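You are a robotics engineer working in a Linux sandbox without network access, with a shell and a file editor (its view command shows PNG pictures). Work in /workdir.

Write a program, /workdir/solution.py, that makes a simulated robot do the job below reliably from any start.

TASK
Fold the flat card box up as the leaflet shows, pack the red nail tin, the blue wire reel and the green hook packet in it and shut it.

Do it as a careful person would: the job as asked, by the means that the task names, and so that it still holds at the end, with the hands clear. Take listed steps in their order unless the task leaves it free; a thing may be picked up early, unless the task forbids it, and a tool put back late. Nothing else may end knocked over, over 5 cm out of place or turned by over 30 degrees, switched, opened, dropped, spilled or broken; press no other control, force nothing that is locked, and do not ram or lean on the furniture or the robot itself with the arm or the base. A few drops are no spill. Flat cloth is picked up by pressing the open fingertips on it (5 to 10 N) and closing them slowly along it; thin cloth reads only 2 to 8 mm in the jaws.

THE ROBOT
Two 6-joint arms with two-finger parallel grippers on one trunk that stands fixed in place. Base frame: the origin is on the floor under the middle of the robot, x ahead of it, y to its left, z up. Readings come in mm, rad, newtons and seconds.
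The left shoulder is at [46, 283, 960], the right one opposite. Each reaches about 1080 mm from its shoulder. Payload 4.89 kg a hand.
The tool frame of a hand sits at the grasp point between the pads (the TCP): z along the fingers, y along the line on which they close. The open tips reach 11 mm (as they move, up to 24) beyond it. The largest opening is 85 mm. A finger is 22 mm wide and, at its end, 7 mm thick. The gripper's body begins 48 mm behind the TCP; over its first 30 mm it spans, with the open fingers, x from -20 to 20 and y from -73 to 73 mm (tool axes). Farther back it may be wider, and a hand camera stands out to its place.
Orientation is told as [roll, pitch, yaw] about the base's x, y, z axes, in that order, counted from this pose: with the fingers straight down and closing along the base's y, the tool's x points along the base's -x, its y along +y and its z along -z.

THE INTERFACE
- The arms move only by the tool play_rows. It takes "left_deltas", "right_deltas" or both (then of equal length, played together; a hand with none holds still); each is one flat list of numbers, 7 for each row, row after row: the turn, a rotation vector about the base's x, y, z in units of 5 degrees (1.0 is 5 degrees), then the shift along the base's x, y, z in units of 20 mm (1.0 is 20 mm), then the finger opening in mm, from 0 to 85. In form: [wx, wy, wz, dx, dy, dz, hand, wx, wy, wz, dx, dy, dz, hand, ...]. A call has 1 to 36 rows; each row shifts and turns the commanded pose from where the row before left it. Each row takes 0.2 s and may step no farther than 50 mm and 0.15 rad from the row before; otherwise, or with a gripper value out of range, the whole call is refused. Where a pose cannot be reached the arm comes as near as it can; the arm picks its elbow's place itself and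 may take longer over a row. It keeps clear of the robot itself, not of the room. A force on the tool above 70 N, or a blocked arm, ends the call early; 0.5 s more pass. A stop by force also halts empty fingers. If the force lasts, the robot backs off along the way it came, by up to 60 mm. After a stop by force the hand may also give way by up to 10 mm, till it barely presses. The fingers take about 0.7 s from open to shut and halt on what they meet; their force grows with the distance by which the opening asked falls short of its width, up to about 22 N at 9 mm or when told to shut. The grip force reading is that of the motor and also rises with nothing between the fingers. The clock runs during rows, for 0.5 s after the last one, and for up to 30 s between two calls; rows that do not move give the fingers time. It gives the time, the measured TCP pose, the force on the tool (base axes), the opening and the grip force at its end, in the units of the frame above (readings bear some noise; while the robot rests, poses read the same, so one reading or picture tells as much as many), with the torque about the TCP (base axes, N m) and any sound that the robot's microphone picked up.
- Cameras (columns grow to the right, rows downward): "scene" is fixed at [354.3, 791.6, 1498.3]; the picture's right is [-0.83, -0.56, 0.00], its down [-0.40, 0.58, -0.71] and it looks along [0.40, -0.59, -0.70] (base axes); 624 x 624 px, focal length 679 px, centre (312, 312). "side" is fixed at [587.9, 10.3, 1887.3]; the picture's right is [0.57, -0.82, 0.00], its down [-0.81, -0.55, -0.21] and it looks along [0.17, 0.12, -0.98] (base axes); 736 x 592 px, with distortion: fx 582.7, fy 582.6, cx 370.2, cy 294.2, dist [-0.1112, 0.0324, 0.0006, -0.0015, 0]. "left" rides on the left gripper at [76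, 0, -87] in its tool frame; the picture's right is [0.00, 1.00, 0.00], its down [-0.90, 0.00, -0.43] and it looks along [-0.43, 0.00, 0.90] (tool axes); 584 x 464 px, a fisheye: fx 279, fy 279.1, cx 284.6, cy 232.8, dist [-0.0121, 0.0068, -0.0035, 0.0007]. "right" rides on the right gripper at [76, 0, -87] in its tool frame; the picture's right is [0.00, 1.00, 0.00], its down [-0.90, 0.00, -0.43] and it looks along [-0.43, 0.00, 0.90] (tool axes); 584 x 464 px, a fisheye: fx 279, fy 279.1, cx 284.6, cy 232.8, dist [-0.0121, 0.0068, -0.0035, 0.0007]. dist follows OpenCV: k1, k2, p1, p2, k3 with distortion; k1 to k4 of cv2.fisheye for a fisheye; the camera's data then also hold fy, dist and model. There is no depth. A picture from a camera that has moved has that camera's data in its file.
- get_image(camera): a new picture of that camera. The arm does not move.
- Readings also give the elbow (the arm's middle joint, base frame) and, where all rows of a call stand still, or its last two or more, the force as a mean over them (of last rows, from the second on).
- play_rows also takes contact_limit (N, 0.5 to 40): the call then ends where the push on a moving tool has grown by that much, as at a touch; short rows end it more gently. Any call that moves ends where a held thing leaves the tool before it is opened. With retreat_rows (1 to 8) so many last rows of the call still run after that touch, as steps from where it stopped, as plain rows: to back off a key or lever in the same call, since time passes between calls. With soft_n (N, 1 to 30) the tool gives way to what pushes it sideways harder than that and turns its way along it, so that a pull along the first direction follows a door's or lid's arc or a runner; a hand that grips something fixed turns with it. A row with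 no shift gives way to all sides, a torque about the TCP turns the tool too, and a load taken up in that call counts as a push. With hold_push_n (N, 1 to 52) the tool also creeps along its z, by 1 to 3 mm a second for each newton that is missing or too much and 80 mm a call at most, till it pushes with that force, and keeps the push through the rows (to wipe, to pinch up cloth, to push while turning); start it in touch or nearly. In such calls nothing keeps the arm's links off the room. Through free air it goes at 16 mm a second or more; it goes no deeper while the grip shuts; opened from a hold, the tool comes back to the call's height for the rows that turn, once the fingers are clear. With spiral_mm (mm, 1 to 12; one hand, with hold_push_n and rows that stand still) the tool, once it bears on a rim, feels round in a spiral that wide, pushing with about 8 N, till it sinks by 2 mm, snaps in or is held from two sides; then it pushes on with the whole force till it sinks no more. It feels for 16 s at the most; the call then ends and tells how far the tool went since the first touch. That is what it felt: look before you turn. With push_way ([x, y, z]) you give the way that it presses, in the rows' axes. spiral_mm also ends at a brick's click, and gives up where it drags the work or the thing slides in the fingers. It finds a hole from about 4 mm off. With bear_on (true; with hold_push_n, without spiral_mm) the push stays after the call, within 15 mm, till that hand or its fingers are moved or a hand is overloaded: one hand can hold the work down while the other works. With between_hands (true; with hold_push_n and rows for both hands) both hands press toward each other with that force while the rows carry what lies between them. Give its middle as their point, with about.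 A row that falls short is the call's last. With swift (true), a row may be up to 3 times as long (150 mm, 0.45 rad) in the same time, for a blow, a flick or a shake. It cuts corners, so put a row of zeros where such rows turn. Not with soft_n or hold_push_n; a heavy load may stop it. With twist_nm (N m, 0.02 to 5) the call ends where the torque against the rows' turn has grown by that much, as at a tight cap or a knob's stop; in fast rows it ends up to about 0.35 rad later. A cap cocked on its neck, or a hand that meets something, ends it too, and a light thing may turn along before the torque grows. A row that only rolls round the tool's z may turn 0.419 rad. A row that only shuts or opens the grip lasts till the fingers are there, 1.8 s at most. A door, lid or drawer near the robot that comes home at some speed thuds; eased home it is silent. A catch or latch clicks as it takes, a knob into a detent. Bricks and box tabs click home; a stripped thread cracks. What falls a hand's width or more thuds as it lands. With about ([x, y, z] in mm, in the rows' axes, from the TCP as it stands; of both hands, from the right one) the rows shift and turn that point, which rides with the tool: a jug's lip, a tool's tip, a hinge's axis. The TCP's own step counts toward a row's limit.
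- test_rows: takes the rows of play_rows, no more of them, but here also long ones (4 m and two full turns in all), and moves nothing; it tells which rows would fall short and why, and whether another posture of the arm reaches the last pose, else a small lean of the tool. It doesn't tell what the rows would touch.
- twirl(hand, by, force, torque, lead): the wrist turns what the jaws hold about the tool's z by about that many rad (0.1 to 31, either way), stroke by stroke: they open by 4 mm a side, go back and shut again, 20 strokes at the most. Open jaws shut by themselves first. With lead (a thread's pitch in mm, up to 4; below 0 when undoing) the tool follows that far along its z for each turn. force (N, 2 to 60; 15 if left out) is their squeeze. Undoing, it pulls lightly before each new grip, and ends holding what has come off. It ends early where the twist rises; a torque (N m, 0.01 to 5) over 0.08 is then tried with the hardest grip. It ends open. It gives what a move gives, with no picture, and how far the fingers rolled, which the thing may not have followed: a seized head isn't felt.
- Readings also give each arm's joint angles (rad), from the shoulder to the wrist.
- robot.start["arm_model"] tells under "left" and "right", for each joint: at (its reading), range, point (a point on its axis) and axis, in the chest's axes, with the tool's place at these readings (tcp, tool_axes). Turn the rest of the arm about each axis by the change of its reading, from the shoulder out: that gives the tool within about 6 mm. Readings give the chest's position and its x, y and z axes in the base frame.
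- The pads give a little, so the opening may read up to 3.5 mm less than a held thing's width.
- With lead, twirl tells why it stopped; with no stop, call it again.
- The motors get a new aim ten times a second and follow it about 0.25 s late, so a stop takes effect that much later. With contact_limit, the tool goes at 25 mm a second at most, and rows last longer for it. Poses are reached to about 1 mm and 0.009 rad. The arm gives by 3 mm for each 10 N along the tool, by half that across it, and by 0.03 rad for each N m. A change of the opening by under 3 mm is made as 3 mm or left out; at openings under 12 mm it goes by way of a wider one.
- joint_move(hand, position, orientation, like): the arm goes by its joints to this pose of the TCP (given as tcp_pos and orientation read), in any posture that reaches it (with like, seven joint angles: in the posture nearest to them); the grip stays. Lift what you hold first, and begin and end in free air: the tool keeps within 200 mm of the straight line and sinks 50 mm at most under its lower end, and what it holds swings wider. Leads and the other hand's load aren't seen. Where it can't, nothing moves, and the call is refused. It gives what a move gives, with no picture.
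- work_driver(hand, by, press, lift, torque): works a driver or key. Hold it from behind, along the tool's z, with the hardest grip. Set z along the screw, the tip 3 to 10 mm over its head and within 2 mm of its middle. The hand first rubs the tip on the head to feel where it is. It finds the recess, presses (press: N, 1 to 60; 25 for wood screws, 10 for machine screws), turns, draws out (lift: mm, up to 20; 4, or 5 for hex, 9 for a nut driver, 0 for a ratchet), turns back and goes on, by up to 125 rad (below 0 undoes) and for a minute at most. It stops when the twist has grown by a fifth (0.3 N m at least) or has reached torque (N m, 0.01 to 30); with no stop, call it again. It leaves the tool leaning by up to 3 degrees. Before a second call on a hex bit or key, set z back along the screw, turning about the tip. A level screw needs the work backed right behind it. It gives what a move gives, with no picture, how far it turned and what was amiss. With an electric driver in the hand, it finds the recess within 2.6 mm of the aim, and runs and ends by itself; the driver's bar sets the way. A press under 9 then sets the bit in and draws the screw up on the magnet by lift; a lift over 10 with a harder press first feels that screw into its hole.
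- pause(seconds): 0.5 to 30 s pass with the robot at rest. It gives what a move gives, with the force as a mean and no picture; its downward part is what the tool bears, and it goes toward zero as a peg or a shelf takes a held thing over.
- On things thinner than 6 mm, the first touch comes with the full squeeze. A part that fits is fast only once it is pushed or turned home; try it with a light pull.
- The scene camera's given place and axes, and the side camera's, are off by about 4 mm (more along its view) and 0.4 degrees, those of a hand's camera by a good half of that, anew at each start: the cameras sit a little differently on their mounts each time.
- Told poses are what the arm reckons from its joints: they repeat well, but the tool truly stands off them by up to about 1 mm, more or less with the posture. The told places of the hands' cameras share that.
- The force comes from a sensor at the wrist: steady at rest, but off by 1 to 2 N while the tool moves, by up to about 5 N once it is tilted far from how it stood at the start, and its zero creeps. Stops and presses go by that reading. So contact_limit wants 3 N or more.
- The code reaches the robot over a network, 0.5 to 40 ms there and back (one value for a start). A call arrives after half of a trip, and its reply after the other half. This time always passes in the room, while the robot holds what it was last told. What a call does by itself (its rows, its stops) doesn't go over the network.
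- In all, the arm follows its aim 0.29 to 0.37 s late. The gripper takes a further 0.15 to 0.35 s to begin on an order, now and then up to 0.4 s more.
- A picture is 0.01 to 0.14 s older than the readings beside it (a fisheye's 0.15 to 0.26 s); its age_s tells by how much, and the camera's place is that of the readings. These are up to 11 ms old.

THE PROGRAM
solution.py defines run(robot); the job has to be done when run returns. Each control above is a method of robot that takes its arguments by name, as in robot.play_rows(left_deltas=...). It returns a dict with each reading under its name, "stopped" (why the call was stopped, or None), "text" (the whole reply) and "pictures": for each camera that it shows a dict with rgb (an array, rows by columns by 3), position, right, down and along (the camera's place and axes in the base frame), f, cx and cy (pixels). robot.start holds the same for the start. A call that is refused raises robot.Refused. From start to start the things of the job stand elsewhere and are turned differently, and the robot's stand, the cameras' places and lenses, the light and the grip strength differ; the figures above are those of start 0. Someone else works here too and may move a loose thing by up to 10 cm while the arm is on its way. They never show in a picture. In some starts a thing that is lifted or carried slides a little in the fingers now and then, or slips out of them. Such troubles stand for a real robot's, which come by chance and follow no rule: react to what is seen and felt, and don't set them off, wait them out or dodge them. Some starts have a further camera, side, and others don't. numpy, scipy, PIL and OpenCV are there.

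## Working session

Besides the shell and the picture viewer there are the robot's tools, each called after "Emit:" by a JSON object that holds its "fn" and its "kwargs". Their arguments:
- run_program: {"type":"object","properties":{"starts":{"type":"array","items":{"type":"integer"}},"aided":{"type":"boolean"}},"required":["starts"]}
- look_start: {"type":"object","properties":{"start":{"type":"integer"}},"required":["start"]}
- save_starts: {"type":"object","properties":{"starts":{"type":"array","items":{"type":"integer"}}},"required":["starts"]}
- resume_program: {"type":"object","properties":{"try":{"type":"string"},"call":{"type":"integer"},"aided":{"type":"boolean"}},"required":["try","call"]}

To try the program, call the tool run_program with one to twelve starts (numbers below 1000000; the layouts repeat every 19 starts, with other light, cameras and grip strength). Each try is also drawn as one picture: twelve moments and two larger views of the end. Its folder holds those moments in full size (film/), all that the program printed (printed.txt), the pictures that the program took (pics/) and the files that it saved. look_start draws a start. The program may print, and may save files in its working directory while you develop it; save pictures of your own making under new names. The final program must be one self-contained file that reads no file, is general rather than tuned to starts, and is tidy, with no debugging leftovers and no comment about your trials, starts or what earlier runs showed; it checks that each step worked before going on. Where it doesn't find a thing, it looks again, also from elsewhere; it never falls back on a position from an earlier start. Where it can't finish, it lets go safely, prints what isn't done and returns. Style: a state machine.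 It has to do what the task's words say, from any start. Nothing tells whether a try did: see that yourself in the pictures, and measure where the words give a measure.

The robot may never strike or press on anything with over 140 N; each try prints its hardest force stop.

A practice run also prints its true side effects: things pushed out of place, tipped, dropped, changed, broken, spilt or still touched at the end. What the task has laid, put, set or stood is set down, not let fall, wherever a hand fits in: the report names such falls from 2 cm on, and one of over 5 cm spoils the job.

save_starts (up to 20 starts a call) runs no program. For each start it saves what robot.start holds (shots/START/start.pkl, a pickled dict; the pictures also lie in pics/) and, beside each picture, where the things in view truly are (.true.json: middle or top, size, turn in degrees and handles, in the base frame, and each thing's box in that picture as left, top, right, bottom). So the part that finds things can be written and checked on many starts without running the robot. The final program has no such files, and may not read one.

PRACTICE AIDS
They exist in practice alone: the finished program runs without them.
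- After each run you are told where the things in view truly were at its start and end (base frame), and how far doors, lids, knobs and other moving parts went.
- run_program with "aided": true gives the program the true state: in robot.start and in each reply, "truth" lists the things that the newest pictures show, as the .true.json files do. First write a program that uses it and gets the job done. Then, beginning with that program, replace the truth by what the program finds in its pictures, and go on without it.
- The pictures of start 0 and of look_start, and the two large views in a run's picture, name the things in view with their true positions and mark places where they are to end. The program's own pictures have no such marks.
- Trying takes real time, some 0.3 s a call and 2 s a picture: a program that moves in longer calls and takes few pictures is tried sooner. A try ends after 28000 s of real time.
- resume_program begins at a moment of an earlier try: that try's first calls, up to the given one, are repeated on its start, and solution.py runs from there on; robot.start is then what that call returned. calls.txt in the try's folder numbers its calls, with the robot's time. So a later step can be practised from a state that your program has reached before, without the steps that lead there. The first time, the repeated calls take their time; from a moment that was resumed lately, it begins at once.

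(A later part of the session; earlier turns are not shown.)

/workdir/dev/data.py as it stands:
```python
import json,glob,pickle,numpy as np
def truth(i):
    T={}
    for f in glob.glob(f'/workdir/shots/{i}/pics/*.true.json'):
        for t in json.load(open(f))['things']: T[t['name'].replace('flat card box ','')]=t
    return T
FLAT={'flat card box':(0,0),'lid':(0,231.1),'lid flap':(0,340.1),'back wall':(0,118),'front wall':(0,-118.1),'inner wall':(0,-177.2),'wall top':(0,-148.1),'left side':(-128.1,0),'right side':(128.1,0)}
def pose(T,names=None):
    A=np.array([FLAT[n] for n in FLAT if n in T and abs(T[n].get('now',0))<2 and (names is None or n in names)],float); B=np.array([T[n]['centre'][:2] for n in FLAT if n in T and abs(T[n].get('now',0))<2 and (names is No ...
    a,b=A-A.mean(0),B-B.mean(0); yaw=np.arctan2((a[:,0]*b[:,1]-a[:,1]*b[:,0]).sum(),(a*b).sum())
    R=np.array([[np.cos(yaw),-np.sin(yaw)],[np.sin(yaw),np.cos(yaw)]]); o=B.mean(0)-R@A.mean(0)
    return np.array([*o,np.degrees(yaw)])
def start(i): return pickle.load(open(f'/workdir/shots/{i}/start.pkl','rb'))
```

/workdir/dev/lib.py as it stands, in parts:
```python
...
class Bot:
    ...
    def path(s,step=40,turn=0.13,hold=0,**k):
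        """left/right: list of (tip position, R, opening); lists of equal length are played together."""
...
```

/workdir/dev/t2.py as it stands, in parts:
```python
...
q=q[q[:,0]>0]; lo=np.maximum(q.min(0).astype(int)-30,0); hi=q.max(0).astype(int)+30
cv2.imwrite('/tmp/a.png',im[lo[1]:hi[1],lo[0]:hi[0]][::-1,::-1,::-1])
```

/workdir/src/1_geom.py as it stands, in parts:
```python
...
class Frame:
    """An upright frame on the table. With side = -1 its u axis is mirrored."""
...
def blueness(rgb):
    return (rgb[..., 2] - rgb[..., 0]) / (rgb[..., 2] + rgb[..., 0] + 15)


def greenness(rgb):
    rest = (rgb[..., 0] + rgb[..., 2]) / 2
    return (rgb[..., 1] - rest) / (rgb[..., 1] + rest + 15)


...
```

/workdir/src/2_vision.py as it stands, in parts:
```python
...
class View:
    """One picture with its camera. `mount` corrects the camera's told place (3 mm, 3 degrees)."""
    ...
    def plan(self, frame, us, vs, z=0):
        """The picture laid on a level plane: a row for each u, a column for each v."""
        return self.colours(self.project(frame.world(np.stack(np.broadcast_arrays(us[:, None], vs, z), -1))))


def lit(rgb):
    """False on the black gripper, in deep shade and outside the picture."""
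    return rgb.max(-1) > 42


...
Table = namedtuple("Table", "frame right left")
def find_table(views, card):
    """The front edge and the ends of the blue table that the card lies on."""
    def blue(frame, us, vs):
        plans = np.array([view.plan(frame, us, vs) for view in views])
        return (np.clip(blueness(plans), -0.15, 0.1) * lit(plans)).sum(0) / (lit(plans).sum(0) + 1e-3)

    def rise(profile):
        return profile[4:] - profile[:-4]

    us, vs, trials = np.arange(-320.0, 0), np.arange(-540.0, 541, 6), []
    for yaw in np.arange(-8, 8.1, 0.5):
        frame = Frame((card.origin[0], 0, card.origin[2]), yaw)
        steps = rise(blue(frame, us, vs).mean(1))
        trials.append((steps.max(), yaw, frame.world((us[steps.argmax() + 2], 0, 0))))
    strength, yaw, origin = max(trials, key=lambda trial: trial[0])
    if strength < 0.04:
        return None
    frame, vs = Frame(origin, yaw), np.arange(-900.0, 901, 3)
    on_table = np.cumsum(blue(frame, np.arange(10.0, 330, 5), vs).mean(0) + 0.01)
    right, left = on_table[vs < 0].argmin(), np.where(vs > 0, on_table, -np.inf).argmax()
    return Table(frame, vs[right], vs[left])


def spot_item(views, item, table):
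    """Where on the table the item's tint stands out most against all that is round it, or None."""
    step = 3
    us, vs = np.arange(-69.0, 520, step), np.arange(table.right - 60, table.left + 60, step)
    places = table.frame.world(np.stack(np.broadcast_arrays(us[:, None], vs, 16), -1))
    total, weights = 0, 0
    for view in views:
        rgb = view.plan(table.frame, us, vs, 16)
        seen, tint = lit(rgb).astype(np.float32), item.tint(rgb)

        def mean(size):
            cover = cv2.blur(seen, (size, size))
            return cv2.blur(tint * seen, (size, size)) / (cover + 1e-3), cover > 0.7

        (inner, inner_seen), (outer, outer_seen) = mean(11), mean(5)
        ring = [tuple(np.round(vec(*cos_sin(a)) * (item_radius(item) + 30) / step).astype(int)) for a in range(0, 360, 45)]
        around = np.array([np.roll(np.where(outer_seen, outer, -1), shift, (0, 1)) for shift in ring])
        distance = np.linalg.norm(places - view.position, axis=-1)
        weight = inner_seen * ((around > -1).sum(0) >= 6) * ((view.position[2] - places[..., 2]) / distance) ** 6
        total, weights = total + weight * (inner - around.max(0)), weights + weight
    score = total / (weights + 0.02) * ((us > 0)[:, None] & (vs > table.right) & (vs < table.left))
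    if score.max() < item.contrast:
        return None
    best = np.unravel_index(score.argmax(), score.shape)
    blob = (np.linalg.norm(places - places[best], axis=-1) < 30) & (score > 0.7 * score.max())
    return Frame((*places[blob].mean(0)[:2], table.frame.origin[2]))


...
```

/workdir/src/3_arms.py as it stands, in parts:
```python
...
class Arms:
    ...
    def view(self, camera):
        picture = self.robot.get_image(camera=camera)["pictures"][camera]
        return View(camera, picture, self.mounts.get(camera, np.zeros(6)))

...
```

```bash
            if stopped or short or push is not None:
                for hand in rows:
                    self.sync(hand)
            if stopped and "as much as was asked" in stopped:
                return True
            if stopped and "held thing left" in stopped:
                if self.carrying:
                    raise Slipped("it slipped out of the fingers")
                leg = legs[min(first + int(re.search(r"row (\d+)", stopped).group(1)), len(legs)) - 1]
                rest = {hand: route[min(leg, len(route) - 1):] for hand, route in routes.items()}
                return self.move(rest, step, settle, jaws, **options)
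            if stopped or short:
                raise Setback(stopped or "a pose was out of reach")
        return False

    def go(self, hand, *route, **options):
        return self.move({hand: route}, **options)

    def hop(self, goals, height=110, **options):
        """Up, across and down."""
        routes = {}
        for hand, goal in goals.items():
            here = self.at(hand)
            routes[hand] = [pose._replace(tip=vec(*pose.tip[:2], max(pose.tip[2], height))) for pose in (here, goal)] + [goal]
        self.move(routes, **options)

    def shift(self, hand, by, **options):
        here = self.at(hand)
        return self.go(hand, here._replace(tip=here.tip + by), **options)

    def feel(self, hand, pose, step=3, **options):
        """Go slowly toward the pose; True if the hand met something."""
        return self.go(hand, pose, step=step, contact_limit=4, **options)
EOF
cat > src/4_job.py <<'EOF'


# ---------------------------------------------------------------- the hands' ways round the card

# A panel that a fingertip folds over its hinge. `inward` is the way it folds; `grasp` is the hand's tool
# (aside, spin); `past` is how far it is bent and `seconds` how long, since the card springs back.
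Crease = namedtuple("Crease", "hinge inward length grasp past seconds")
CREASES = {
    "far side": Crease(vec(HALF_U, -40, 0), -U, WALL, (10, 0), 154, 15),
    "near side": Crease(vec(-HALF_U, -40, 0), U, WALL, (10, 0), 154, 15),
    "flap": Crease(vec(0, FLAP_V, 0), -V, FLAP, (0, -90), 118, 1),
    "far wing": Crease(vec(LID_HALF, 255, 0), -U, WING, (-10, 0), 158, 10),
    "near wing": Crease(vec(-LID_HALF, 255, 0), U, WING, (-10, 0), 158, 10),
}
# Where each hinge has to rest. The flap is left springy: pressing on the front wall, it keeps the lid shut.
RESTING = {"side": (83, 103), "ear": (80, 105), "wing": (87, 112), "flap": (52, 80)}

EDGE_DISTANCE = 65           # from the table's edge to the box's middle, so that the near panels overhang
WORK_AREA = np.array([(-160, -225, 0), (200, -225, 0), (200, 300, 0), (60, 405, 0), (-160, 405, 0)])
REST_FRONT = Pose((35, -215, 175), aim(-4, 12))
REST_BACK = Pose((35, 265, 175), aim(-4, -12))
REST_BEHIND = Pose((35, 420, 175), aim(-4, -12))


def crease_pose(crease, angle, radius):
    """The fingers' narrow side against the panel's underside. Below the table's edge they lean, to scoop it up."""
    lean = np.interp(angle, (60, 120), (35, 10)) if crease.inward @ U > 0 else 0
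    tool, (c, s), inward = aim(lean, *crease.grasp), cos_sin(angle), crease.inward
    contact = crease.hinge + CARD / 2 * UP + radius * (UP * s - inward * c) - CARD / 2 * (UP * c + inward * s)
    return Pose(contact - FINGER_HALF_WIDTH * np.sign(tool[:, 0] @ inward) * tool[:, 0], tool)


def ear_pose(su, sv, angle, opening=0, z=36, outward=0):
    c, s = cos_sin(angle)
    return Pose((su * (HALF_U + 1 + outward - 41 * s), sv * (EAR_V + 41 * c), z), aim(0, 0, su * sv * (angle - 90)), opening)


def raising_pose(angle, u):
    """A finger under the front wall and the inner wall, while these swing up as one."""
    tool, (c, s) = aim(0, 45), cos_sin(angle)
    contact = vec(u, -HALF_V - 98 * c - CARD / 2 * s, 98 * s + CARD / 2 * (1 - c))
    return Pose(contact - FINGER_THICKNESS * tool[:, 1], tool)


def rolling_pose(angle):
    """One finger rolls the inner wall over by this angle, while the other backs the front wall."""
    (c, s), (top_c, top_s) = cos_sin(angle), cos_sin(min(0.8 * angle, 95))
    hinge = vec(0, -HALF_V + WALL_TOP * top_s, WALL + CARD / 2 + WALL_TOP * top_c)
    contact = hinge + np.interp(angle, (110, 145), (39, 54)) * vec(0, s, c) + CARD / 2 * vec(0, -c, s)
    contact[2] = max(contact[2], 6)
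    if angle <= 64:
        tool, opening = aim(0, 45), np.interp(angle, (0, 20), (30, 65))
        back = FINGER_THICKNESS * np.interp(angle, (35, 55), (1, 0)) + opening / 2
        return Pose(contact - back * tool[:, 1], tool, opening)
    return spanning_pose(vec(0, -HALF_V - 1.8, min(np.interp(angle, (64, 120), (32, 26)), contact[2])), contact)


def spanning_pose(first, second):
    """The fingertips at two points on the box's middle line, the first nearer to the front."""
    span = second - first
    return Pose((first + second) / 2, aim(0, np.degrees(np.arctan2(span[2], span[1]))), min(np.linalg.norm(span), WIDE_OPEN))


def flap_grip_pose(flap, lift, opening=0, back=0):
    """The fingers round the flap, with the lid and the back wall lifted as one."""
    (c, s), swing = cos_sin(flap), rot(U, lift)
    tool = swing @ aim(0, flap - 90)
    grip = vec(0, HALF_V, CARD / 2) + swing @ vec(0, FLAP_V - HALF_V + 22 * c, 22 * s)
    return Pose(grip - back * tool[:, 2], tool, opening)


def lid_pose(wall, lid=0, radius=70):
    """One finger on the lid's outside; as the lid comes down, the other backs the back wall."""
    (wall_c, wall_s), (c, s), tool = cos_sin(wall), cos_sin(wall + lid), aim(0, -45)
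    hinge = vec(0, HALF_V + WALL * wall_c, CARD / 2 + WALL * wall_s)
    contact = hinge + radius * vec(0, c, s) + CARD / 2 * vec(0, s, -c)
    if lid <= 55:
        opening = np.interp(lid, (0, 30), (0, 83))
        back = FINGER_THICKNESS * np.interp(lid, (35, 55), (1, 0)) + opening / 2
        return Pose(contact + back * tool[:, 1], tool, opening)
    return spanning_pose(contact, vec(0, HALF_V + 1.8, np.interp(lid, (55, 70), (38, 45))))


def tucking_pose(v, z, lean):
    """The fingers' narrow side toward the box, with its lower edge at this place."""
    tool = aim(0, lean, 90)
    return Pose(vec(0, v, z) + FINGER_HALF_WIDTH * tool[:, 0], tool)


def hull_distance(points, point):
    """How far the point lies outside the points' hull, seen from above."""
    hull = cv2.convexHull(np.float32(points[:, :2]))
    return -cv2.pointPolygonTest(hull, (float(point[0]), float(point[1])), True)


# ---------------------------------------------------------------- the job

class Job(Arms):
    """A state machine. Each state is a method that does one step, checks it and returns the next state."""

    TRIES = {"align": 8, "clear": 8, "pack": 10, "recover": 12, "ears": 10, "sides": 7, "flaps": 9}

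    def __init__(self, robot):
        super().__init__(robot)
        self.table = self.holder = None
        self.angles, self.places = {}, {}
        self.done, self.bends = set(), Counter()

    def run(self):
        state, tries = "survey", Counter()
        while state != "finish":
            tries[state] += 1
            if tries[state] > self.TRIES.get(state, 4):
                print(f"Giving up at: {state}.")
                break
            try:
                state = self.enter(state)
            except Setback as setback:
                print(f"Setback at {state}: {setback}.")
                state = "recover"
        self.finish()

    def enter(self, state):
        return getattr(self, state)()

    def next_state(self):
        """The first step, in the leaflet's order, that is still to do."""
        if self.table is None:
            return "survey"
        if "shut" in self.done:
            return "finish" if "stowed" in self.done else "stow"
        if self.unfolded("side", "ear", "front wall", "flap", "wing"):
            if self.in_the_way():
                return "clear"
            if not self.aligned():
                return "align"
        for state, kinds in (("sides", ["side"]), ("ears", ["ear"]), ("front_wall", ["front wall"]), ("flaps", ["flap", "wing"])):
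            if self.unfolded(*kinds):
                return state
        return "pack" if self.unpacked() else "shut"

    def unfolded(self, *kinds):
        return [name for kind in kinds for name in PANELS if name.endswith(kind) and name not in self.done]

    def unpacked(self):
        return [item for item in ITEMS if item.name not in self.done]

    @property
    def front(self):
        """The hand on the side of the box's front wall."""
        return "right" if self.frame.side > 0 else "left"

    @property
    def back(self):
        return "left" if self.frame.side > 0 else "right"

    # ------------------------------------------------------------ looking

    def overhead(self, hand, x, y, height, spin=0):
        """A pose to look down from, given in the robot's own frame."""
        return Pose(self.frame.local((x, y, TABLE_HEIGHT + height)), self.frame.tool_local(aim(0, 0, spin)), WIDE_OPEN)

    def look_over_table(self, spreads=(410, 180), x=790):
        views = []
        for spread in spreads:
            self.hop({"left": self.overhead("left", x, spread, 290), "right": self.overhead("right", x, -spread, 290)},
                     height=200, settle=2)
            views += [self.view(hand) for hand in HANDS]
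        return views

    def look_from(self, poses):
        self.hop(poses, settle=2)
        return [self.view(hand) for hand in poses]

    def track(self, views):
        """Bring the box's frame up to date."""
        frame, _, quality = fit_card(views, self.angles, self.frame)
        if quality < 0.8:
            again = fit_card(views, self.angles, search_card(views, self.angles, self.frame, 130, 130, 30))
            if again[2] > quality:
                frame, _, quality = again
        if quality < 0.5:
            raise Setback("the box is not to be seen where it was")
        self.frame = frame

    def measure(self, views, name, trials=range(0, 116, 2)):
        self.angles[name] = hinge_angle(views, self.angles, self.frame, name, trials)[0]
        return self.angles[name]

    def check_fold(self, views, name):
        """Measure a hinge and count it as done if it rests where it should."""
        low, high = RESTING[name.split()[-1]]
        if low <= self.measure(views, name, range(-40 if "ear" in name else 0, 116, 2)) <= high:
            self.done.add(name)
        self.track(views)

    def survey(self):
        """Find the card, the table and the items, and learn how the hands' cameras really sit."""
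        self.bends["survey"] += 1
        views = self.look_over_table(x=790 - 50 * (self.bends["survey"] - 1))
        guesses = [search_card(views[-2:], {}, Frame((800, 0, TABLE_HEIGHT), yaw, side), 150, 300, 60)
                   for yaw, side in ((0, 1), (180, -1))]
        frame, _, quality = max((fit_card(views, {}, guess, self.mounts) for guess in guesses), key=lambda fit: fit[2])
        if quality < 0.65:
            raise Setback("the flat card is not to be seen")
        middle, close = frame.world((0, 80, 0)), []
        for hand, other, side in (("left", "right", 1), ("right", "left", -1)):
            away = self.overhead(other, 720, -side * 400, 290)
            for spin in (-80, 80):
                y = np.clip(middle[1] + 0.7 * spin, -60 if side > 0 else -200, 200 if side > 0 else 60)
                self.hop({hand: self.overhead(hand, min(middle[0], 770), y, 190, spin), other: away}, height=190, settle=2)
                close.append(self.view(hand))
        frame, _, quality = fit_card(views + close, {}, frame, self.mounts)
        table = find_table(views, frame)
        if quality < 0.65 or table is None:
            raise Setback("the card has moved, or the table's edge is not to be seen")
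        self.frame, self.table = frame, table
        for item in ITEMS:
            self.places[item] = spot_item(views, item, table) or self.seek(item)
        return self.next_state()

    def seek(self, item):
        """Look for an item over the whole table, from several places."""
        self.let_go()
        for x, spreads in ((790, (410, 180)), (700, (300,)), (840, (480, 260))):
            place = spot_item(self.look_over_table(spreads, x), item, self.table)
            if place:
                return place
        raise Setback(f"the {item.name} is not to be seen")

    # ------------------------------------------------------------ making room

    def work_frame(self):
        """Where the box is folded: between the arms, with its near side beyond the table's edge."""
        table, side = self.table.frame, self.frame.side
        return Frame(table.world((EDGE_DISTANCE, -30 * side, 0)), table.yaw + (side < 0) * 180, side)

    def misalignment(self):
        goal = self.work_frame()
        return goal.origin - self.frame.origin, wrap(goal.yaw - self.frame.yaw)

    def aligned(self):
        shift, turn = self.misalignment()
        slack = 1.5 if self.angles else 1
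        return abs(shift[0]) < 5 * slack and abs(shift[1]) < 12 * slack and abs(turn) < 1.3 * slack

    def clearance(self, item, point):
        """How far an item at this point stays from the card's way to its place and from the work there."""
        shift, turn = self.misalignment()
        corners = np.vstack(list(card_faces({}).values()))
        swept = [self.frame.moved(*shift[:2] * share, turn * share).world(corners) for share in np.linspace(0, 1.2, 5)]
        gap = hull_distance(self.work_frame().world(WORK_AREA), point)
        return min(gap, np.inf if self.aligned() else hull_distance(np.vstack(swept), point)) - item_radius(item)

    def in_the_way(self):
        return [item for item in self.unpacked() if self.clearance(item, self.places[item].origin) < 10]

    def clear(self):
        """Set an item that is in the way down on the nearest free part of the table."""
        item, table = self.in_the_way()[0], self.table
        spots = [table.frame.world((u, v, 0)) for u in range(70, 240, 10) for v in np.arange(table.right + 75, table.left - 75, 10)]
        spots = [spot for spot in spots if spot[0] < 860 and abs(spot[1]) < 600 and self.clearance(item, spot) > 22 and
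                 all(np.linalg.norm(spot - self.places[other].origin) > 105 for other in self.unpacked() if other != item)]
        if not spots:
            raise Setback(f"there is no free place for the {item.name}")
        spot = min(spots, key=lambda spot: np.linalg.norm(spot - self.places[item].origin))
        hand = self.pick(item)
        self.put(hand, item, self.frame.local(spot))
        self.look_at_item(hand, item)
        return self.next_state()

    def align(self):
        """Slide the card to its place under two fingertips."""
        self.let_go()
        self.track(self.look_from({self.front: REST_FRONT, self.back: REST_BACK}))
        if self.aligned() or self.in_the_way():
            return self.next_state()
        fingers = {self.front: Pose((0, -25, -5), aim(10, 10)), self.back: Pose((0, 245, -5), aim(10, -10))}
        self.hop({hand: pose._replace(tip=pose.tip + 25 * UP) for hand, pose in fingers.items()}, height=90)
        for hand, pose in fingers.items():
            if not self.feel(hand, pose):
                raise Setback("the card is not under the finger")
            fingers[hand] = pose._replace(tip=(*pose.tip[:2], self.at(hand).tip[2] - 5))
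        self.move({hand: [pose] for hand, pose in fingers.items()}, step=3)
        (shift, turn), start = self.misalignment(), self.frame
        self.frame = start.moved(*1.15 * shift[:2], 1.15 * turn)       # the fingers creep a little on the card
        self.move({hand: [pose] for hand, pose in fingers.items()}, step=8, settle=1)
        self.move({hand: [pose._replace(tip=pose.tip + 30 * UP)] for hand, pose in fingers.items()}, step=10)
        self.frame = start.moved(*shift[:2], turn)
        self.track(self.look_from({self.front: REST_FRONT, self.back: REST_BACK}))
        return self.next_state()

    # ------------------------------------------------------------ folding

    def hold(self, hand, tip, aside, force, rest):
        """Pin the card to the table with one hand; the other looks from `rest` where it then lies."""
        other = self.back if hand == self.front else self.front
        if self.holder != (hand, tip):
            self.let_go()
            self.hop({other: rest})
            pose = Pose(vec(*tip), aim(0, aside))
            self.hop({hand: pose._replace(tip=pose.tip + UP * (14 if tip[2] > CARD or not self.angles else 58))})
            if not self.feel(hand, pose._replace(tip=pose.tip - 8 * UP), step=4) or self.at(hand).tip[2] > tip[2] + 7:
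                raise Setback("the card is not under the holding finger as it should be")
            self.holder = hand, tip
            self.shift(hand, 0, settle=5, push=-force * UP, bear_on=True)
            self.track(self.look_from({other: rest}))
        if np.linalg.norm(self.at(hand).tip[:2] - tip[:2]) > 12:
            raise Setback("the card has moved")
        return other

    def let_go(self):
        if self.holder:
            hand, self.holder = self.holder[0], None
            self.shift(hand, 32 * UP, step=12)
            self.sync(hand)

    def lift_edge(self, hand, crease):
        """Raise a panel that lies flat on the table, by pressing the fingers' side against its edge."""
        tool, inward, length = aim(0, *crease.grasp), crease.inward, crease.length
        outside = crease.hinge - inward * (length + FINGER_HALF_WIDTH + 5)

        def arc(start, first, last):
            return [Pose(start + length * (inward * (cos_sin(first)[0] - c) + UP * (s - cos_sin(first)[1])), tool)
                    for c, s in map(cos_sin, np.linspace(first, last, int(length / 6) + 3)[1:])]

        if not self.feel(hand, Pose(outside - 6 * UP, tool), step=2) or self.at(hand).tip[2] > 2:
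            raise Setback("there is no bare table beside the card's edge")
        z = self.at(hand).tip[2] + 0.3
        if not self.feel(hand, Pose(outside + 13 * inward + z * UP, tool), step=1):
            raise Setback("the card's edge was not felt")
        start = vec(*self.at(hand).tip[:2], z)
        self.go(hand, *[Pose(start, tool)] * 4, *arc(start, 0, 27), push=15 * inward)
        self.go(hand, *arc(self.at(hand).tip, 27, 57), push=13 * (0.77 * inward - 0.64 * UP))
        top = self.at(hand).tip
        self.go(hand, Pose(top + 3 * UP - 4 * inward, tool), Pose(outside + top[2] * UP, tool), Pose(outside + 6 * UP, tool), step=10)

    def fold_panel(self, hand, name, rest):
        """Fold a panel up and well past the upright, hold it there, and see where it comes to rest."""
        crease, angle = CREASES[name], self.angles.get(name, 0)
        radius = crease.length - 12.5
        if crease.inward @ U > 0:
            start = crease_pose(crease, -21, crease.length + 7)
            self.hop({hand: start._replace(tip=start.tip - 20 * U)})
            swing = [(-21, crease.length + 7), (-19, radius + 4)] + [(a, radius) for a in range(0, 91, 10)]
        else:
            self.hop({hand: Pose(crease.hinge - crease.inward * (crease.length + 16) + 9 * UP, aim(0, *crease.grasp))})
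            if angle < 20:
                self.lift_edge(hand, crease)
            swing = [(a, radius + extra) for a, extra in ((10, 12), (30, 6.5), (50, 2.5), (70, 0.5), (80, 0), (90, 0))]
        past = min(crease.past + 7 * self.bends[name] * (angle > 40), 168)
        self.bends[name] += angle > 40 or not self.bends[name]
        swing += [(a, radius) for a in np.linspace(100, past, 7)]
        self.go(hand, *[crease_pose(crease, *point) for point in swing], step=7, settle=2)
        self.wait(crease.seconds)
        self.go(hand, *[crease_pose(crease, a, radius) for a in np.arange(past - 10, 55, -9)], step=7)
        self.check_fold(self.look_from({hand: rest}), name)

    def sides(self):
        name = self.unfolded("side")[0]
        hand = self.hold(self.back, (-20, -40, CARD) if name == "far side" else (10, 40, CARD), -35, 40, REST_FRONT)
        self.fold_panel(hand, name, REST_FRONT)
        return self.next_state()

    def ears(self):
        """Take an ear between the fingers and twist it in."""
        name = self.unfolded("front ear", "back ear")[0]
        su, sv = 1 if "far" in name else -1, 1 if "back" in name else -1
        holder, rest = (self.front, REST_BACK) if sv > 0 else (self.back, REST_FRONT)
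        hand = self.hold(holder, (0, -55 * sv, CARD), 35 * sv, 20, rest)
        angle = self.angles.get(name, 0)
        first, past = (angle, 164) if angle > 30 else (0, 157)
        self.hop({hand: ear_pose(su, sv, first, 56, outward=0 if first else 12)}, height=85)
        self.go(hand, ear_pose(su, sv, first, 14), ear_pose(su, sv, first), step=4, settle=4)
        if not 1 < self.width(hand) < 6:
            raise Setback(f"the {name} is not between the fingers")
        self.go(hand, *[ear_pose(su, sv, a) for a in np.linspace(first, past, 24)], settle=1)
        self.wait(5)
        self.go(hand, *[ear_pose(su, sv, a) for a in np.linspace(past, 90, 11)], ear_pose(su, sv, 90, 20), settle=3)
        self.go(hand, ear_pose(su, sv, 90, 20, z=75), step=13)
        self.check_fold(self.look_from({hand: rest._replace(opening=0)}), name)
        return self.next_state()

    def front_wall(self):
        """Raise the front wall, roll it over the ears, and pinch and press its tabs into their slots."""
        hand = self.hold(self.back, (0, 40, CARD), -35, 40, REST_FRONT)
        edge = self.frame.local(self.table.frame.world((0, self.table.frame.local(self.frame.world((0, -225, 0)))[1], 0)))[0]
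        u = np.clip(edge - 20, -99, -90)
        self.hop({hand: Pose((u, -245, 14), aim(0, 45))})
        if self.feel(hand, Pose((u, -245, -30), aim(0, 45)), step=5):
            raise Setback("the finger cannot get under the front wall")
        self.go(hand, *[raising_pose(a, np.interp(a, (55, 80), (u, 0))) for a in [*range(-14, 56, 6), *range(60, 91, 5)]],
                step=10, settle=1)
        self.heard = ""
        for angles in (range(0, 103, 6), range(108, 151, 6)):
            self.go(hand, *map(rolling_pose, angles), step=5, settle=3)
        for opening in (26, 18, 10):
            self.go(hand, Pose((0, -HALF_V - 1.8 + opening / 2, 6 + (26 - opening) / 8), aim(), opening), step=3, settle=4)
        self.go(hand, Pose((0, -EAR_V, 8), aim()), settle=6)
        pinched = self.width(hand)
        self.go(hand, Pose((0, -EAR_V, 8), aim(), 30), settle=3)
        self.hop({hand: Pose((0, -EAR_V, 72), aim())}, height=85)
        if self.feel(hand, Pose((0, -EAR_V, RIM - 6), aim()), step=2):
            self.shift(hand, 0, settle=8, push=-20 * UP)
        self.shift(hand, 30 * UP, step=12)
        self.angles.update({"front wall": 90, "wall top": 87, "inner wall": 93})
        if not 6 < pinched < 12 or "click" not in self.heard:
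            raise Setback("the front wall's tabs have not gone home")
        self.done.add("front wall")
        self.track(self.look_from({hand: REST_FRONT}))
        return self.next_state()

    def flaps(self):
        hand = self.hold(self.front, (0, 215, CARD), 35, 40, REST_BEHIND)
        self.fold_panel(hand, self.unfolded("flap", "wing")[0], REST_BEHIND)
        return self.next_state()

    # ------------------------------------------------------------ packing

    def grip_pose(self, item, point, spin, above=0):
        """The fingertips low on the sides of an item that stands at this point. They lean out to reach far ones."""
        lean = np.interp(self.frame.world(point)[0], (880, 970), (0, 14))
        return Pose(point + (5.5 + above) * UP, aim(lean, 0, spin), item.width)

    def look_at_item(self, hand, item):
        """Find an item from close above, following it if it has been moved."""
        for attempt, (aside, spin) in enumerate(((0, 0), (0, 0), (40, 50), (-40, -50))):
            point = self.frame.local(self.places[item].origin)
            self.hop({hand: self.grip_pose(item, point + aside * V, spin, 95)}, jaws=WIDE_OPEN, settle=2)
            views = [self.view(hand)]
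            place = spot_item(views, item, self.table)
            if place:
                moved = np.linalg.norm(place.origin - self.places[item].origin)
                self.places[item] = outline_item(views, item, place) if moved < 45 else place
                if moved < 45:
                    return
        self.places[item] = self.seek(item)
        raise Setback(f"the {item.name} was not where it had been seen")

    def pick(self, item):
        """Grip an item where it stands, with the hand on its side. Returns that hand."""
        self.let_go()
        hand, other = HANDS if self.places[item].origin[1] > self.frame.origin[1] + 20 * self.frame.side else HANDS[::-1]
        self.hop({other: self.overhead(other, 720, 400 if other == "left" else -400, 200)})
        self.look_at_item(hand, item)
        place = self.places[item]
        point = self.frame.local(place.origin)
        if is_round(item):
            others = [self.frame.local(self.places[o].origin) for o in ITEMS if o != item]
            spin = max((0, 45, -45, 90), key=lambda a: min(
                [75 - abs(a) / 10] + [np.linalg.norm(point + s * 42 * rot(UP, a) @ V - o) for o in others for s in (1, -1)]))
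        else:
            spin = wrap(self.frame.side * (place.yaw - self.frame.yaw), 180)
        point[2] = CARD * (hull_distance(np.vstack(list(card_faces(self.angles).values())), point) < 0)
        opening = item.width + 22
        self.go(hand, self.grip_pose(item, point, spin, 70), self.grip_pose(item, point, spin, 22), jaws=opening, step=20)
        if self.feel(hand, self.grip_pose(item, point, spin), step=5, jaws=opening):
            raise Setback(f"the fingers met something on the way down to the {item.name}")
        self.go(hand, self.grip_pose(item, point, spin), jaws=0, settle=5)
        if abs(self.width(hand) - item.width + 1.5) > 5:
            raise Setback(f"the {item.name} is not between the fingers")
        self.grip = point, self.grip_pose(item, point, spin)
        return hand

    def put(self, hand, item, goal, turn=None):
        """Carry the gripped item to the goal, as low as what lies between allows, and set it down."""
        start, grip = self.grip
        corners = np.vstack(list(card_faces(self.angles).values()))
        others = [self.frame.local(self.places[o].origin) for o in ITEMS if o != item]
        shares = np.linspace(0, 1, int(np.linalg.norm(goal - start) / 20) + 2)
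        points = [start + share * (goal - start) for share in shares]
        heights = [max([11] + [corners[:, 2].max() + 14] * (hull_distance(corners, point) < 70) +
                       [ITEM_HEIGHT + 12 for other in others if np.linalg.norm(point - other) < 100]) for point in points]
        swing = Rotation.from_rotvec(UP * np.radians(turn or 0))
        route = [Pose(vec(*point[:2], 5.5 + max(heights[max(k - 1, 0):k + 2])),
                      Rotation.from_rotvec(share * swing.as_rotvec()).as_matrix() @ grip.tool, item.width)
                 for k, (point, share) in enumerate(zip(points, shares))]
        down = route[-1]._replace(tip=goal + 5.5 * UP)
        self.carrying = True
        self.go(hand, *route, down._replace(tip=down.tip + 16 * UP), jaws=0, step=22)
        landed = self.feel(hand, down._replace(tip=down.tip - 5 * UP), jaws=0)
        self.carrying = False
        self.places[item] = Frame(self.frame.world((*goal[:2], 0)))
        self.shift(hand, 0, jaws=item.width + 14, settle=4)
        self.shift(hand, 75 * UP, jaws=item.width + 14, step=15)
        if not landed:
            raise Setback(f"the {item.name} did not touch down")

    def pack(self):
        item = self.unpacked()[0]
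        if not self.done & {other.name for other in ITEMS}:
            self.let_go()
        self.track(self.look_from({self.front: REST_FRONT, self.back: REST_BEHIND}))
        hand = self.pick(item)
        across = self.grip[1].tool[:, 1]
        self.put(hand, item, vec(*item.spot, CARD), wrap(np.degrees(np.arctan2(across[0], across[1])), 180))
        self.look_at_item(hand, item)
        if np.abs(self.frame.local(self.places[item].origin)[:2] - item.spot).max() < 12:
            self.done.add(item.name)
        return self.next_state()

    # ------------------------------------------------------------ shutting

    def shut(self):
        """Bring the lid over, tuck its flap in behind the front wall, and press it level."""
        self.let_go()
        self.track(self.look_from({self.front: REST_FRONT, self.back: REST_BEHIND}))
        front, back, flap = self.front, self.back, self.angles["flap"]
        self.hold(front, (0, -84.5, RIM + 2), 45, 15, REST_BEHIND)
        self.hop({back: flap_grip_pose(flap, 0, 40, 45)}, height=90)
        self.go(back, flap_grip_pose(flap, 0, 40), step=15)
        self.go(back, flap_grip_pose(flap, 0), settle=4)
        if not 1 < self.width(back) < 6:
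            raise Setback("the flap is not between the fingers")
        self.go(back, *[flap_grip_pose(flap, a) for a in range(4, 81, 4)], settle=1)
        self.go(back, *[flap_grip_pose(flap, a) for a in range(76, 31, -4)], flap_grip_pose(flap, 32, 36), settle=3)
        self.go(back, flap_grip_pose(flap, 32, 36, 50), step=15)
        self.go(back, Pose((0, 370, 220), aim(0, -10)), Pose((0, 375, 70), aim(0, -45)), lid_pose(16, 0, 158))
        self.go(back, *[lid_pose(a, 0, np.interp(a, (60, 90), (158, 70))) for a in range(18, 91, 3)], step=15, settle=1)
        self.go(back, *[lid_pose(90, a) for a in range(0, 49, 4)], step=15, settle=1)
        self.holder = None
        self.go(front, Pose(self.at(front).tip + (0, -6, 20), aim(0, 45)), Pose((0, -150, 100), aim(0, 45)), step=10)
        self.sync(front)
        self.go(front, tucking_pose(-135, 90, 20), tucking_pose(-125, 45, 20), tucking_pose(-94, 45, 20), step=15, settle=1)
        self.go(back, *[lid_pose(90, a) for a in np.linspace(50, 68, 8)], step=8, settle=2)
        self.go(front, tucking_pose(-97, 45, 20), tucking_pose(-100, 64, 20),
                *[tucking_pose(v, 62, np.interp(v, (-97, -76), (20, 10))) for v in range(-97, -75, 3)], step=8, settle=2)
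        self.go(back, *[lid_pose(90, a) for a in np.linspace(69, 78, 8)], settle=2)
        self.move({back: [lid_pose(90, a) for a in np.linspace(79, 88, 8)],
                   front: [tucking_pose(v, 62, 10) for v in np.linspace(-76, -80, 8)]}, settle=2)
        self.go(front, tucking_pose(-100, 64, 10), tucking_pose(-110, 100, 10), step=8)
        self.go(front, tucking_pose(-58, 95, 10), tucking_pose(-58, 72, 10))
        self.go(front, tucking_pose(-58, RIM + 3, 10), step=2, settle=2)
        here = self.at(back)
        self.go(back, Pose(here.tip + (0, 12, 40), here.tool, WIDE_OPEN), step=6)
        self.hop({back: REST_BEHIND})
        self.shift(front, 30 * UP, step=6)
        self.angles.update({"back wall": 89, "lid": 91, "flap": 89})
        views = self.look_from({front: REST_FRONT})
        self.track(views)
        if self.measure(views, "lid", range(40, 98)) > 86:
            self.done.add("shut")
        return self.next_state()

    def stow(self):
        """Slide the shut box back from the table's edge."""
        tool = aim(0, 10)
        self.hop({self.front: Pose((-HALF_U - 25, 0, 28), tool)})
        self.go(self.front, Pose((-HALF_U - 12.5 + 55, 0, 28), tool), step=5)
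        self.shift(self.front, -15 * U, step=8)
        self.frame = Frame(self.frame.world(55 * U), self.frame.yaw, self.frame.side)
        views = self.look_from({self.front: REST_FRONT})
        self.track(views)
        self.done.add("stowed")
        return self.next_state()

    # ------------------------------------------------------------ setbacks and the end

    def hands_clear(self):
        self.let_go()
        self.carrying = False
        for hand in HANDS:
            self.sync(hand)
            if self.width(hand) > 1:
                self.shift(hand, 0, jaws=min(self.width(hand) + 20, WIDE_OPEN), settle=4)
            self.shift(hand, max(190 - self.at(hand).tip[2], 0) * UP, jaws=min(self.width(hand), WIDE_OPEN), step=15)
        self.hop({"left": self.overhead("left", 720, 400, 230), "right": self.overhead("right", 720, -400, 230)}, height=190)

    def recover(self):
        self.hands_clear()
        if self.table:
            self.track(self.look_from({self.front: REST_FRONT, self.back: REST_BACK}))
        return self.next_state()

    def finish(self):
        try:
            self.hands_clear()
        except Setback as setback:
            print(f"The hands could not be drawn clear: {setback}.")
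        left = [f"fold the {name}" for name in self.unfolded("side", "ear", "front wall", "flap", "wing")]
        left += [f"pack the {item.name}" for item in self.unpacked()] + ["shut the lid"] * ("shut" not in self.done)
        print(f"Not done: {', '.join(left)}." if left else "The box is folded, packed and shut.")


def run(robot):
    Job(robot).run()
EOF
cat > dev/wrap.py <<'EOF'


# ===== DEV WRAPPER
import pickle, json, os, glob, traceback
np.set_printoptions(precision=1,suppress=True,linewidth=200)
TN={'far side':'right side','near side':'left side','flap':'lid flap','far wing':'right lid wing','near wing':'left lid wing','far front ear':'right front ear','near front ear':'left front ear','far back ear':'right back ear','near back ear':'left back ear'}
FLAT={'flat card box':(0,0),'lid':(0,231.1),'lid flap':(0,340.1),'back wall':(0,118),'front wall':(0,-118.1),'inner wall':(0,-177.2)}
class Dev(Job):
    def __init__(s,robot):
        s.log=open('log.txt','w'); s.nc=0; s.T={}; s.allT={}; s.nv=0; s.state=''
        if RESUME:
            s.nc=RESUME[1]+1; robot.start=robot.pause(seconds=.5)
        super().__init__(robot)
        if RESUME:
            d=pickle.load(open(glob.glob(f'/workdir/runs/{RESUME[0]}*/state_{RESUME[1]}.pkl')[0],'rb')); s.load(d)
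    def dump(s):
        f=lambda F:F and (F.origin,F.yaw,F.side)
        return dict(frame=f(s.frame),table=s.table and (f(s.table.frame),s.table.right,s.table.left),angles=dict(s.angles),places={i.name:f(p) for i,p in s.places.items()},done=set(s.done),bends=dict(s.bends),holder=s.holder,mounts=dict(s.mounts),openings=dict(s.openings))
    def load(s,d):
        s.frame=Frame(*d['frame']); s.table=d['table'] and Table(Frame(*d['table'][0]),*d['table'][1:]); s.angles=d['angles']; s.places={i:Frame(*d['places'][i.name]) for i in ITEMS if i.name in d['places']}
        s.done=d['done']; s.bends=Counter(d['bends']); s.holder=d['holder']; s.mounts=d['mounts']; s.openings=d['openings']
    def say(s,*a): print(f'[{s.nc}]',*a,file=s.log,flush=True)
    def call(s,control,**k):
        s.nc+=1; super().call(control,**k); r=s.reply
        for l in r['text'].split('\n'):
            if any(w in l for w in('heard','out of reach','passed its limit','held thing','blocked')): s.say('   !',l[:170])
        hs=[h for h in HANDS if h+'_deltas' in k]
        print(f'[{s.nc}] t={r["time_s"]}',s.state,*[f'{h} tip {s.at(h).tip} F {s.frame.axes.T@np.array(r.get(h+"_mean force",r[h+"_ft_force"]))} w {s.width(h)}' for h in hs],(r['stopped'] or '')[30:70],file=open('moves.txt','a'))
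    def view(s,camera):
        s.nc+=1; r=s.robot.get_image(camera=camera); v=View(camera,r['pictures'][camera],s.mounts.get(camera,np.zeros(6)))
        s.T={t['name'].replace('flat card box ',''):t for t in r.get('truth',[])}; s.allT.update(s.T); v.nc=s.nc
        pickle.dump(dict(pic=r['pictures'][camera],camera=camera,T=s.T,allT=dict(s.allT),state=s.state,job=s.dump()),open(f'view_{s.nc:03d}.pkl','wb'))
        return v
    def tname(s,n):
        n=TN.get(n,n)
        if s.frame.side<0: n=n.replace('right','@').replace('left','right').replace('@','left')
        return n
    def true_pose(s):
        T=s.allT; b=T.get('flat card box')
        if not b: return None
        N=[n for n in FLAT if n in s.T and abs(s.T[n].get('now',0))<2 and s.T[n]['centre'][2]<744]
        if len(N)<2: return (*b['centre'][:2],b['yaw'])
        A=np.array([FLAT[n] for n in N],float); B=np.array([s.T[n]['centre'][:2] for n in N]); a,c=A-A.mean(0),B-B.mean(0)
        y=np.arctan2((a[:,0]*c[:,1]-a[:,1]*c[:,0]).sum(),(a*c).sum()); o=B.mean(0)-rot(UP,np.degrees(y))[:2,:2]@A.mean(0)
        return (*o,np.degrees(y))
    def err(s):
        p=s.true_pose(); return p and 'err %.1f %.1f %.2f'%(*(s.frame.origin[:2]-p[:2]),wrap(s.frame.yaw-p[2]))
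    def track(s,views):
        old=s.frame; super().track(views); q=fit_card(views,s.angles,s.frame)[2]
        s.say(f'   track {s.frame.origin} {s.frame.yaw:.1f} q {q:.2f}',s.err())
    def measure(s,views,name,trials=range(0,116,2)):
        a=super().measure(views,name,trials); t=s.allT.get(s.tname(name),{}).get('now')
        s.say(f'   measure {name}: {a:.1f} score {hinge_angle(views,s.angles,s.frame,name,[a])[1]:.0f} true {t}')
        if TRUE_ANGLES and s.tname(name) in s.T: s.angles[name]=t
        return s.angles[name]
    def look_at_item(s,hand,item):
        super().look_at_item(hand,item); t=s.allT.get(item.name); p=s.places[item]
        s.say('   item',item.name,p.origin[:2],'local',s.frame.local(p.origin)[:2],t and ('err',p.origin[:2]-t['centre'][:2],'' if is_round(item) else round(wrap(p.yaw-t['yaw'],180),1)))
    def enter(s,state):
        s.state=state; pickle.dump(s.dump(),open(f'state_{s.nc}.pkl','wb')); s.say('STATE',state,'t',s.reply['time_s'])
        if state in STOP: return 'finish'
        try: n=super().enter(state)
        except Setback as e:
            s.say('SETBACK',e)
            if HALT: s.view('scene'); s.view('side'); s.say({n:t.get('now') for n,t in s.allT.items()}); s.finish=lambda:None; return 'finish'
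            raise
        if state=='survey': s.say('   survey',s.frame.origin,round(s.frame.yaw,1),s.err(),'table',s.table.frame.origin,s.table.frame.yaw,s.table[1:],[(p.origin[:2]-s.allT[i.name]['centre'][:2]) for i,p in s.places.items() if i.name in s.allT])
        return n
    def run(s):
        if RESUME:
            first=s.next_state(); s.survey=lambda:first
        super().run(); s.say('END t',s.reply['time_s'])
def run(robot):
    d=Dev(robot)
    try: d.run()
    except Exception: d.say(traceback.format_exc()); raise
EOF
cat > D <<'EOF'
#!/bin/bash
# D [python assignments]: dev build
cd /workdir; cat src/[1-4]*.py dev/wrap.py > solution.py; echo -e "RESUME=None; TRUE_ANGLES=False; HALT=False; STOP=()\n$1" >> solution.py; python3 -m py_compile solution.py
EOF
cat > F <<'EOF'
#!/bin/bash
cd /workdir; cat src/[1-4]*.py > solution.py; python3 -m py_compile solution.py
EOF
chmod +x D F
cat > dev/t1.py <<'EOF'
import sys,time; sys.path.insert(0,'/workdir/dev')
exec(open('/workdir/src/1_geom.py').read()+open('/workdir/src/2_vision.py').read())
from data import truth,start,pose as tpose
np.set_printoptions(precision=1,suppress=True,linewidth=160)
for i in range(19):
    d=start(i); T=truth(i); p=tpose(T); t=time.time()
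    views=[View(c,d['pictures'][c]) for c in('left','right')]
    tb=find_table(views,Frame((*p[:2],740)))
    o=[spot_item(views,it,tb) for it in ITEMS]
    print(i,tb.frame.origin[0].round(),tb.frame.yaw,tb[1:],[x and x.origin[:2]-T[it.name]['centre'][:2] for x,it in zip(o,ITEMS)],round(time.time()-t,1))
EOF
python3 dev/t1.py | sed 's/array//g; s/np.float64//g'
```

```text
0 652.0 0.0 ((-3.0), (3.0)) [None, None, None] 0.7
1 607.0 0.5 ((-3.0), (3.0)) [None, None, None] 0.8
2 605.0 0.0 ((-3.0), (3.0)) [None, None, None] 0.7
3 606.0 0.0 ((-3.0), (3.0)) [None, None, None] 0.6
4 605.0 0.0 ((-519.0), (3.0)) [([-0.3, -2.6]), ([-2.9, -2.5]), None] 0.7
5 653.0 0.5 ((-3.0), (3.0)) [None, None, None] 0.6
6 647.0 0.0 ((-3.0), (678.0)) [None, ([-179.1,  425.2]), ([-3.6,  1.8])] 0.7
7 654.0 0.5 ((-3.0), (627.0)) [None, ([-230.8,  422.9]), ([-7.7, -7.7])] 0.7
8 602.0 0.5 ((-567.0), (3.0)) [([ 3.7, -5. ]), ([-3.5, -1.9]), None] 0.7
9 603.0 -0.5 ((-3.0), (3.0)) [None, None, None] 0.7
10 603.0 0.0 ((-3.0), (3.0)) [None, None, None] 0.6
11 652.0 -0.5 ((-3.0), (3.0)) [None, None, None] 0.6
12 650.0 0.0 ((-3.0), (3.0)) [None, ([-274.,  388.]), None] 0.6
13 601.0 0.0 ((-522.0), (3.0)) [([-0.6, -1. ]), ([5.7, 0.1]), None] 0.6
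14 648.0 -0.5 ((-522.0), (3.0)) [([-6. , -5.1]), ([-4.3, -5.6]), None] 0.9
15 604.0 0.0 ((-3.0), (525.0)) [None, ([-260.5,  485.5]), ([ -1.7, -12.9])] 0.9
16 604.0 0.5 ((-3.0), (3.0)) [None, None, None] 0.9
17 600.0 0.0 ((-519.0), (3.0)) [([-0.8,  1.3]), ([-1.5, -0.6]), None] 0.9
18 605.0 0.0 ((-3.0), (3.0)) [None, None, None] 0.8
```

```bash
cd /workdir && python3 - <<'EOF'
s=open('/workdir/src/2_vision.py').read()
a=s.index("    on_table = np.cumsum"); b=s.index("def spot_item")
s=s[:a]+'''    plans = np.array([view.plan(frame, np.arange(10.0, 450, 5), vs) for view in views])
    is_blue = lit(plans) & (blueness(plans) > 0.02) & (greenness(plans) < 0.06)
    on_table = vs[is_blue.sum((0, 1)) > 0.25 * lit(plans).sum((0, 1)) + 10]
    return Table(frame, on_table.min(), on_table.max()) if len(on_table) else None


'''+s[b:]
open('/workdir/src/2_vision.py','w').write(s)
EOF
python3 dev/t1.py | sed 's/array//g; s/np.float64//g'
```

```text
0 652.0 0.0 ((-447.0), (720.0)) [([-1.2,  2.5]), ([-194.5,  594.3]), ([-6.6, -4.8])] 0.9
1 607.0 0.5 ((-558.0), (627.0)) [([ 5.3, -1. ]), ([12.8, -4. ]), ([-11.7,  -2.2])] 0.7
2 605.0 0.0 ((-516.0), (681.0)) [([2.1, 1.1]), ([ 3.4, -1.6]), ([-6.3, -3.2])] 0.8
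3 606.0 0.0 ((-621.0), (573.0)) [([ 2.6, -0.7]), ([-157.7,  597.4]), None] 0.7
4 605.0 0.0 ((-516.0), (672.0)) [([-0.3, -2.6]), ([-2.9, -2.5]), ([  9.2, -11.9])] 0.7
5 653.0 0.5 ((-609.0), (579.0)) [([0.6, 2.5]), ([-77.9, 486.2]), ([-12.8,  -4.5])] 0.8
6 647.0 0.0 ((-519.0), (678.0)) [([-4. , -5.8]), ([-179.1,  425.2]), ([-3.6,  1.8])] 0.7
7 654.0 0.5 ((-561.0), (624.0)) [([7. , 2.2]), ([-230.8,  422.9]), ([-7.7, -7.7])] 0.8
8 602.0 0.5 ((-561.0), (624.0)) [([ 3.7, -5. ]), ([-3.5, -1.9]), ([-13.4,   9.2])] 0.9
9 603.0 -0.5 ((-510.0), (681.0)) [([-4.4,  3.8]), ([-0.8, -2.5]), ([-9.5, -1. ])] 1.1
10 603.0 0.0 ((-555.0), (624.0)) [([-2.4,  1.9]), ([-2.8,  0.1]), None] 1.0
11 652.0 -0.5 ((-510.0), (678.0)) [([1.9, 4.1]), ([10.1, -0.4]), ([-3.9,  7.1])] 1.0
12 650.0 0.0 ((-663.0), (531.0)) [([-1. , -0.9]), ([-1.5, -2. ]), None] 1.0
13 601.0 0.0 ((-516.0), (681.0)) [([-0.6, -1. ]), ([5.7, 0.1]), ([-8.3, -6.9])] 1.0
14 648.0 -0.5 ((-519.0), (675.0)) [([-6. , -5.1]), ([-4.3, -5.6]), ([-10. , -10.3])] 0.9
15 604.0 0.0 ((-657.0), (525.0)) [([-2.2,  4.4]), ([7.5, 5.5]), ([ -1.7, -12.9])] 0.8
16 604.0 0.5 ((-432.0), (729.0)) [([11.5,  0.5]), ([ 3.5, -0.3]), ([ 2.2, -6.1])] 0.9
17 600.0 0.0 ((-513.0), (678.0)) [([-0.8,  1.3]), ([-112.6,  585.2]), ([-8.8, 20.8])] 1.0
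18 605.0 0.0 ((-510.0), (681.0)) [([-1.8, -0.9]), ([-1.2,  0.1]), ([-11.2,  -2.1])] 1.0
```

```bash
cd /workdir && cat > dev/t3.py <<'EOF'
import sys,time; sys.path.insert(0,'/workdir/dev')
exec(open('/workdir/src/1_geom.py').read()+open('/workdir/src/2_vision.py').read())
from data import truth,start,pose as tpose
ims=[]
for i in (0,16,1,4,12):
    d=start(i); v=View('right',d['pictures']['right']); F=Frame((0,0,0))
    a=v.plan(F,np.arange(500,200,-1.),np.arange(-500,-900,-1.),0).astype(np.uint8).copy()
    for y in range(500,900,50): cv2.line(a,(y-500,0),(y-500,20),(255,255,0)); cv2.putText(a,str(y),(y-500,35),0,.4,(255,255,0))
    ims.append(a)
cv2.imwrite('/tmp/a.png',np.hstack(ims)[...,::-1])
EOF
python3 dev/t3.py; cat dev/kin.py
```

```text
import numpy as np, pickle
from scipy.spatial.transform import Rotation as Rot
R0=np.diag([-1.,1.,-1.])
def rot(ax,deg):
    a=np.array({'x':(1,0,0),'y':(0,1,0),'z':(0,0,1)}[ax] if isinstance(ax,str) else ax,float)
    a=a/np.linalg.norm(a); t=np.radians(deg)
    K=np.array([[0,-a[2],a[1]],[a[2],0,-a[0]],[-a[1],a[0],0]])
    return np.eye(3)+np.sin(t)*K+(1-np.cos(t))*K@K
ST=pickle.load(open('/workdir/shots/0/start.pkl','rb'))
J=[0,1,3,4,5,6]
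class Kin:
    def __init__(s,h):
        m=ST['arm_model'][h]; c=np.array([0,0,960.])
        s.q0=np.array(m['at'])[J]; s.P=np.array(m['point'])[J]+c; s.A=np.array(m['axis'])[J]; s.A/=np.linalg.norm(s.A,axis=1)[:,None]
        s.t=np.array(m['tcp'])+c; s.R=np.array(m['tool_axes']).T; s.rng=np.array(m['range'])[J]
    def fk(s,q):
        R=np.eye(3); t=np.zeros(3); P=[];A=[]
        for i in range(6):
            P.append(R@s.P[i]+t); A.append(R@s.A[i])
            Ri=rot(s.A[i],np.degrees(q[i]-s.q0[i])); t=t+R@(s.P[i]-Ri@s.P[i]); R=R@Ri
        return R@s.t+t,R@s.R,np.array(P),np.array(A)
    def ik(s,p,R,q=None,it=60):
        q=s.q0.copy() if q is None else q.copy()
        for _ in range(it):
            t,Rc,P,A=s.fk(q)
            e=np.r_[(p-t)/300,Rot.from_matrix(R@Rc.T).as_rotvec()]
            if np.linalg.norm(e)<1e-4: break
            Jm=np.vstack([np.cross(A,t-P).T/300,A.T])
            dq=Jm.T@np.linalg.solve(Jm@Jm.T+1e-4*np.eye(6),e)
            q=np.clip(q+dq/max(1,np.abs(dq).max()/0.3),s.rng[:,0],s.rng[:,1])
        return q,np.linalg.norm(e)
K={h:Kin(h) for h in('left','right')}
```

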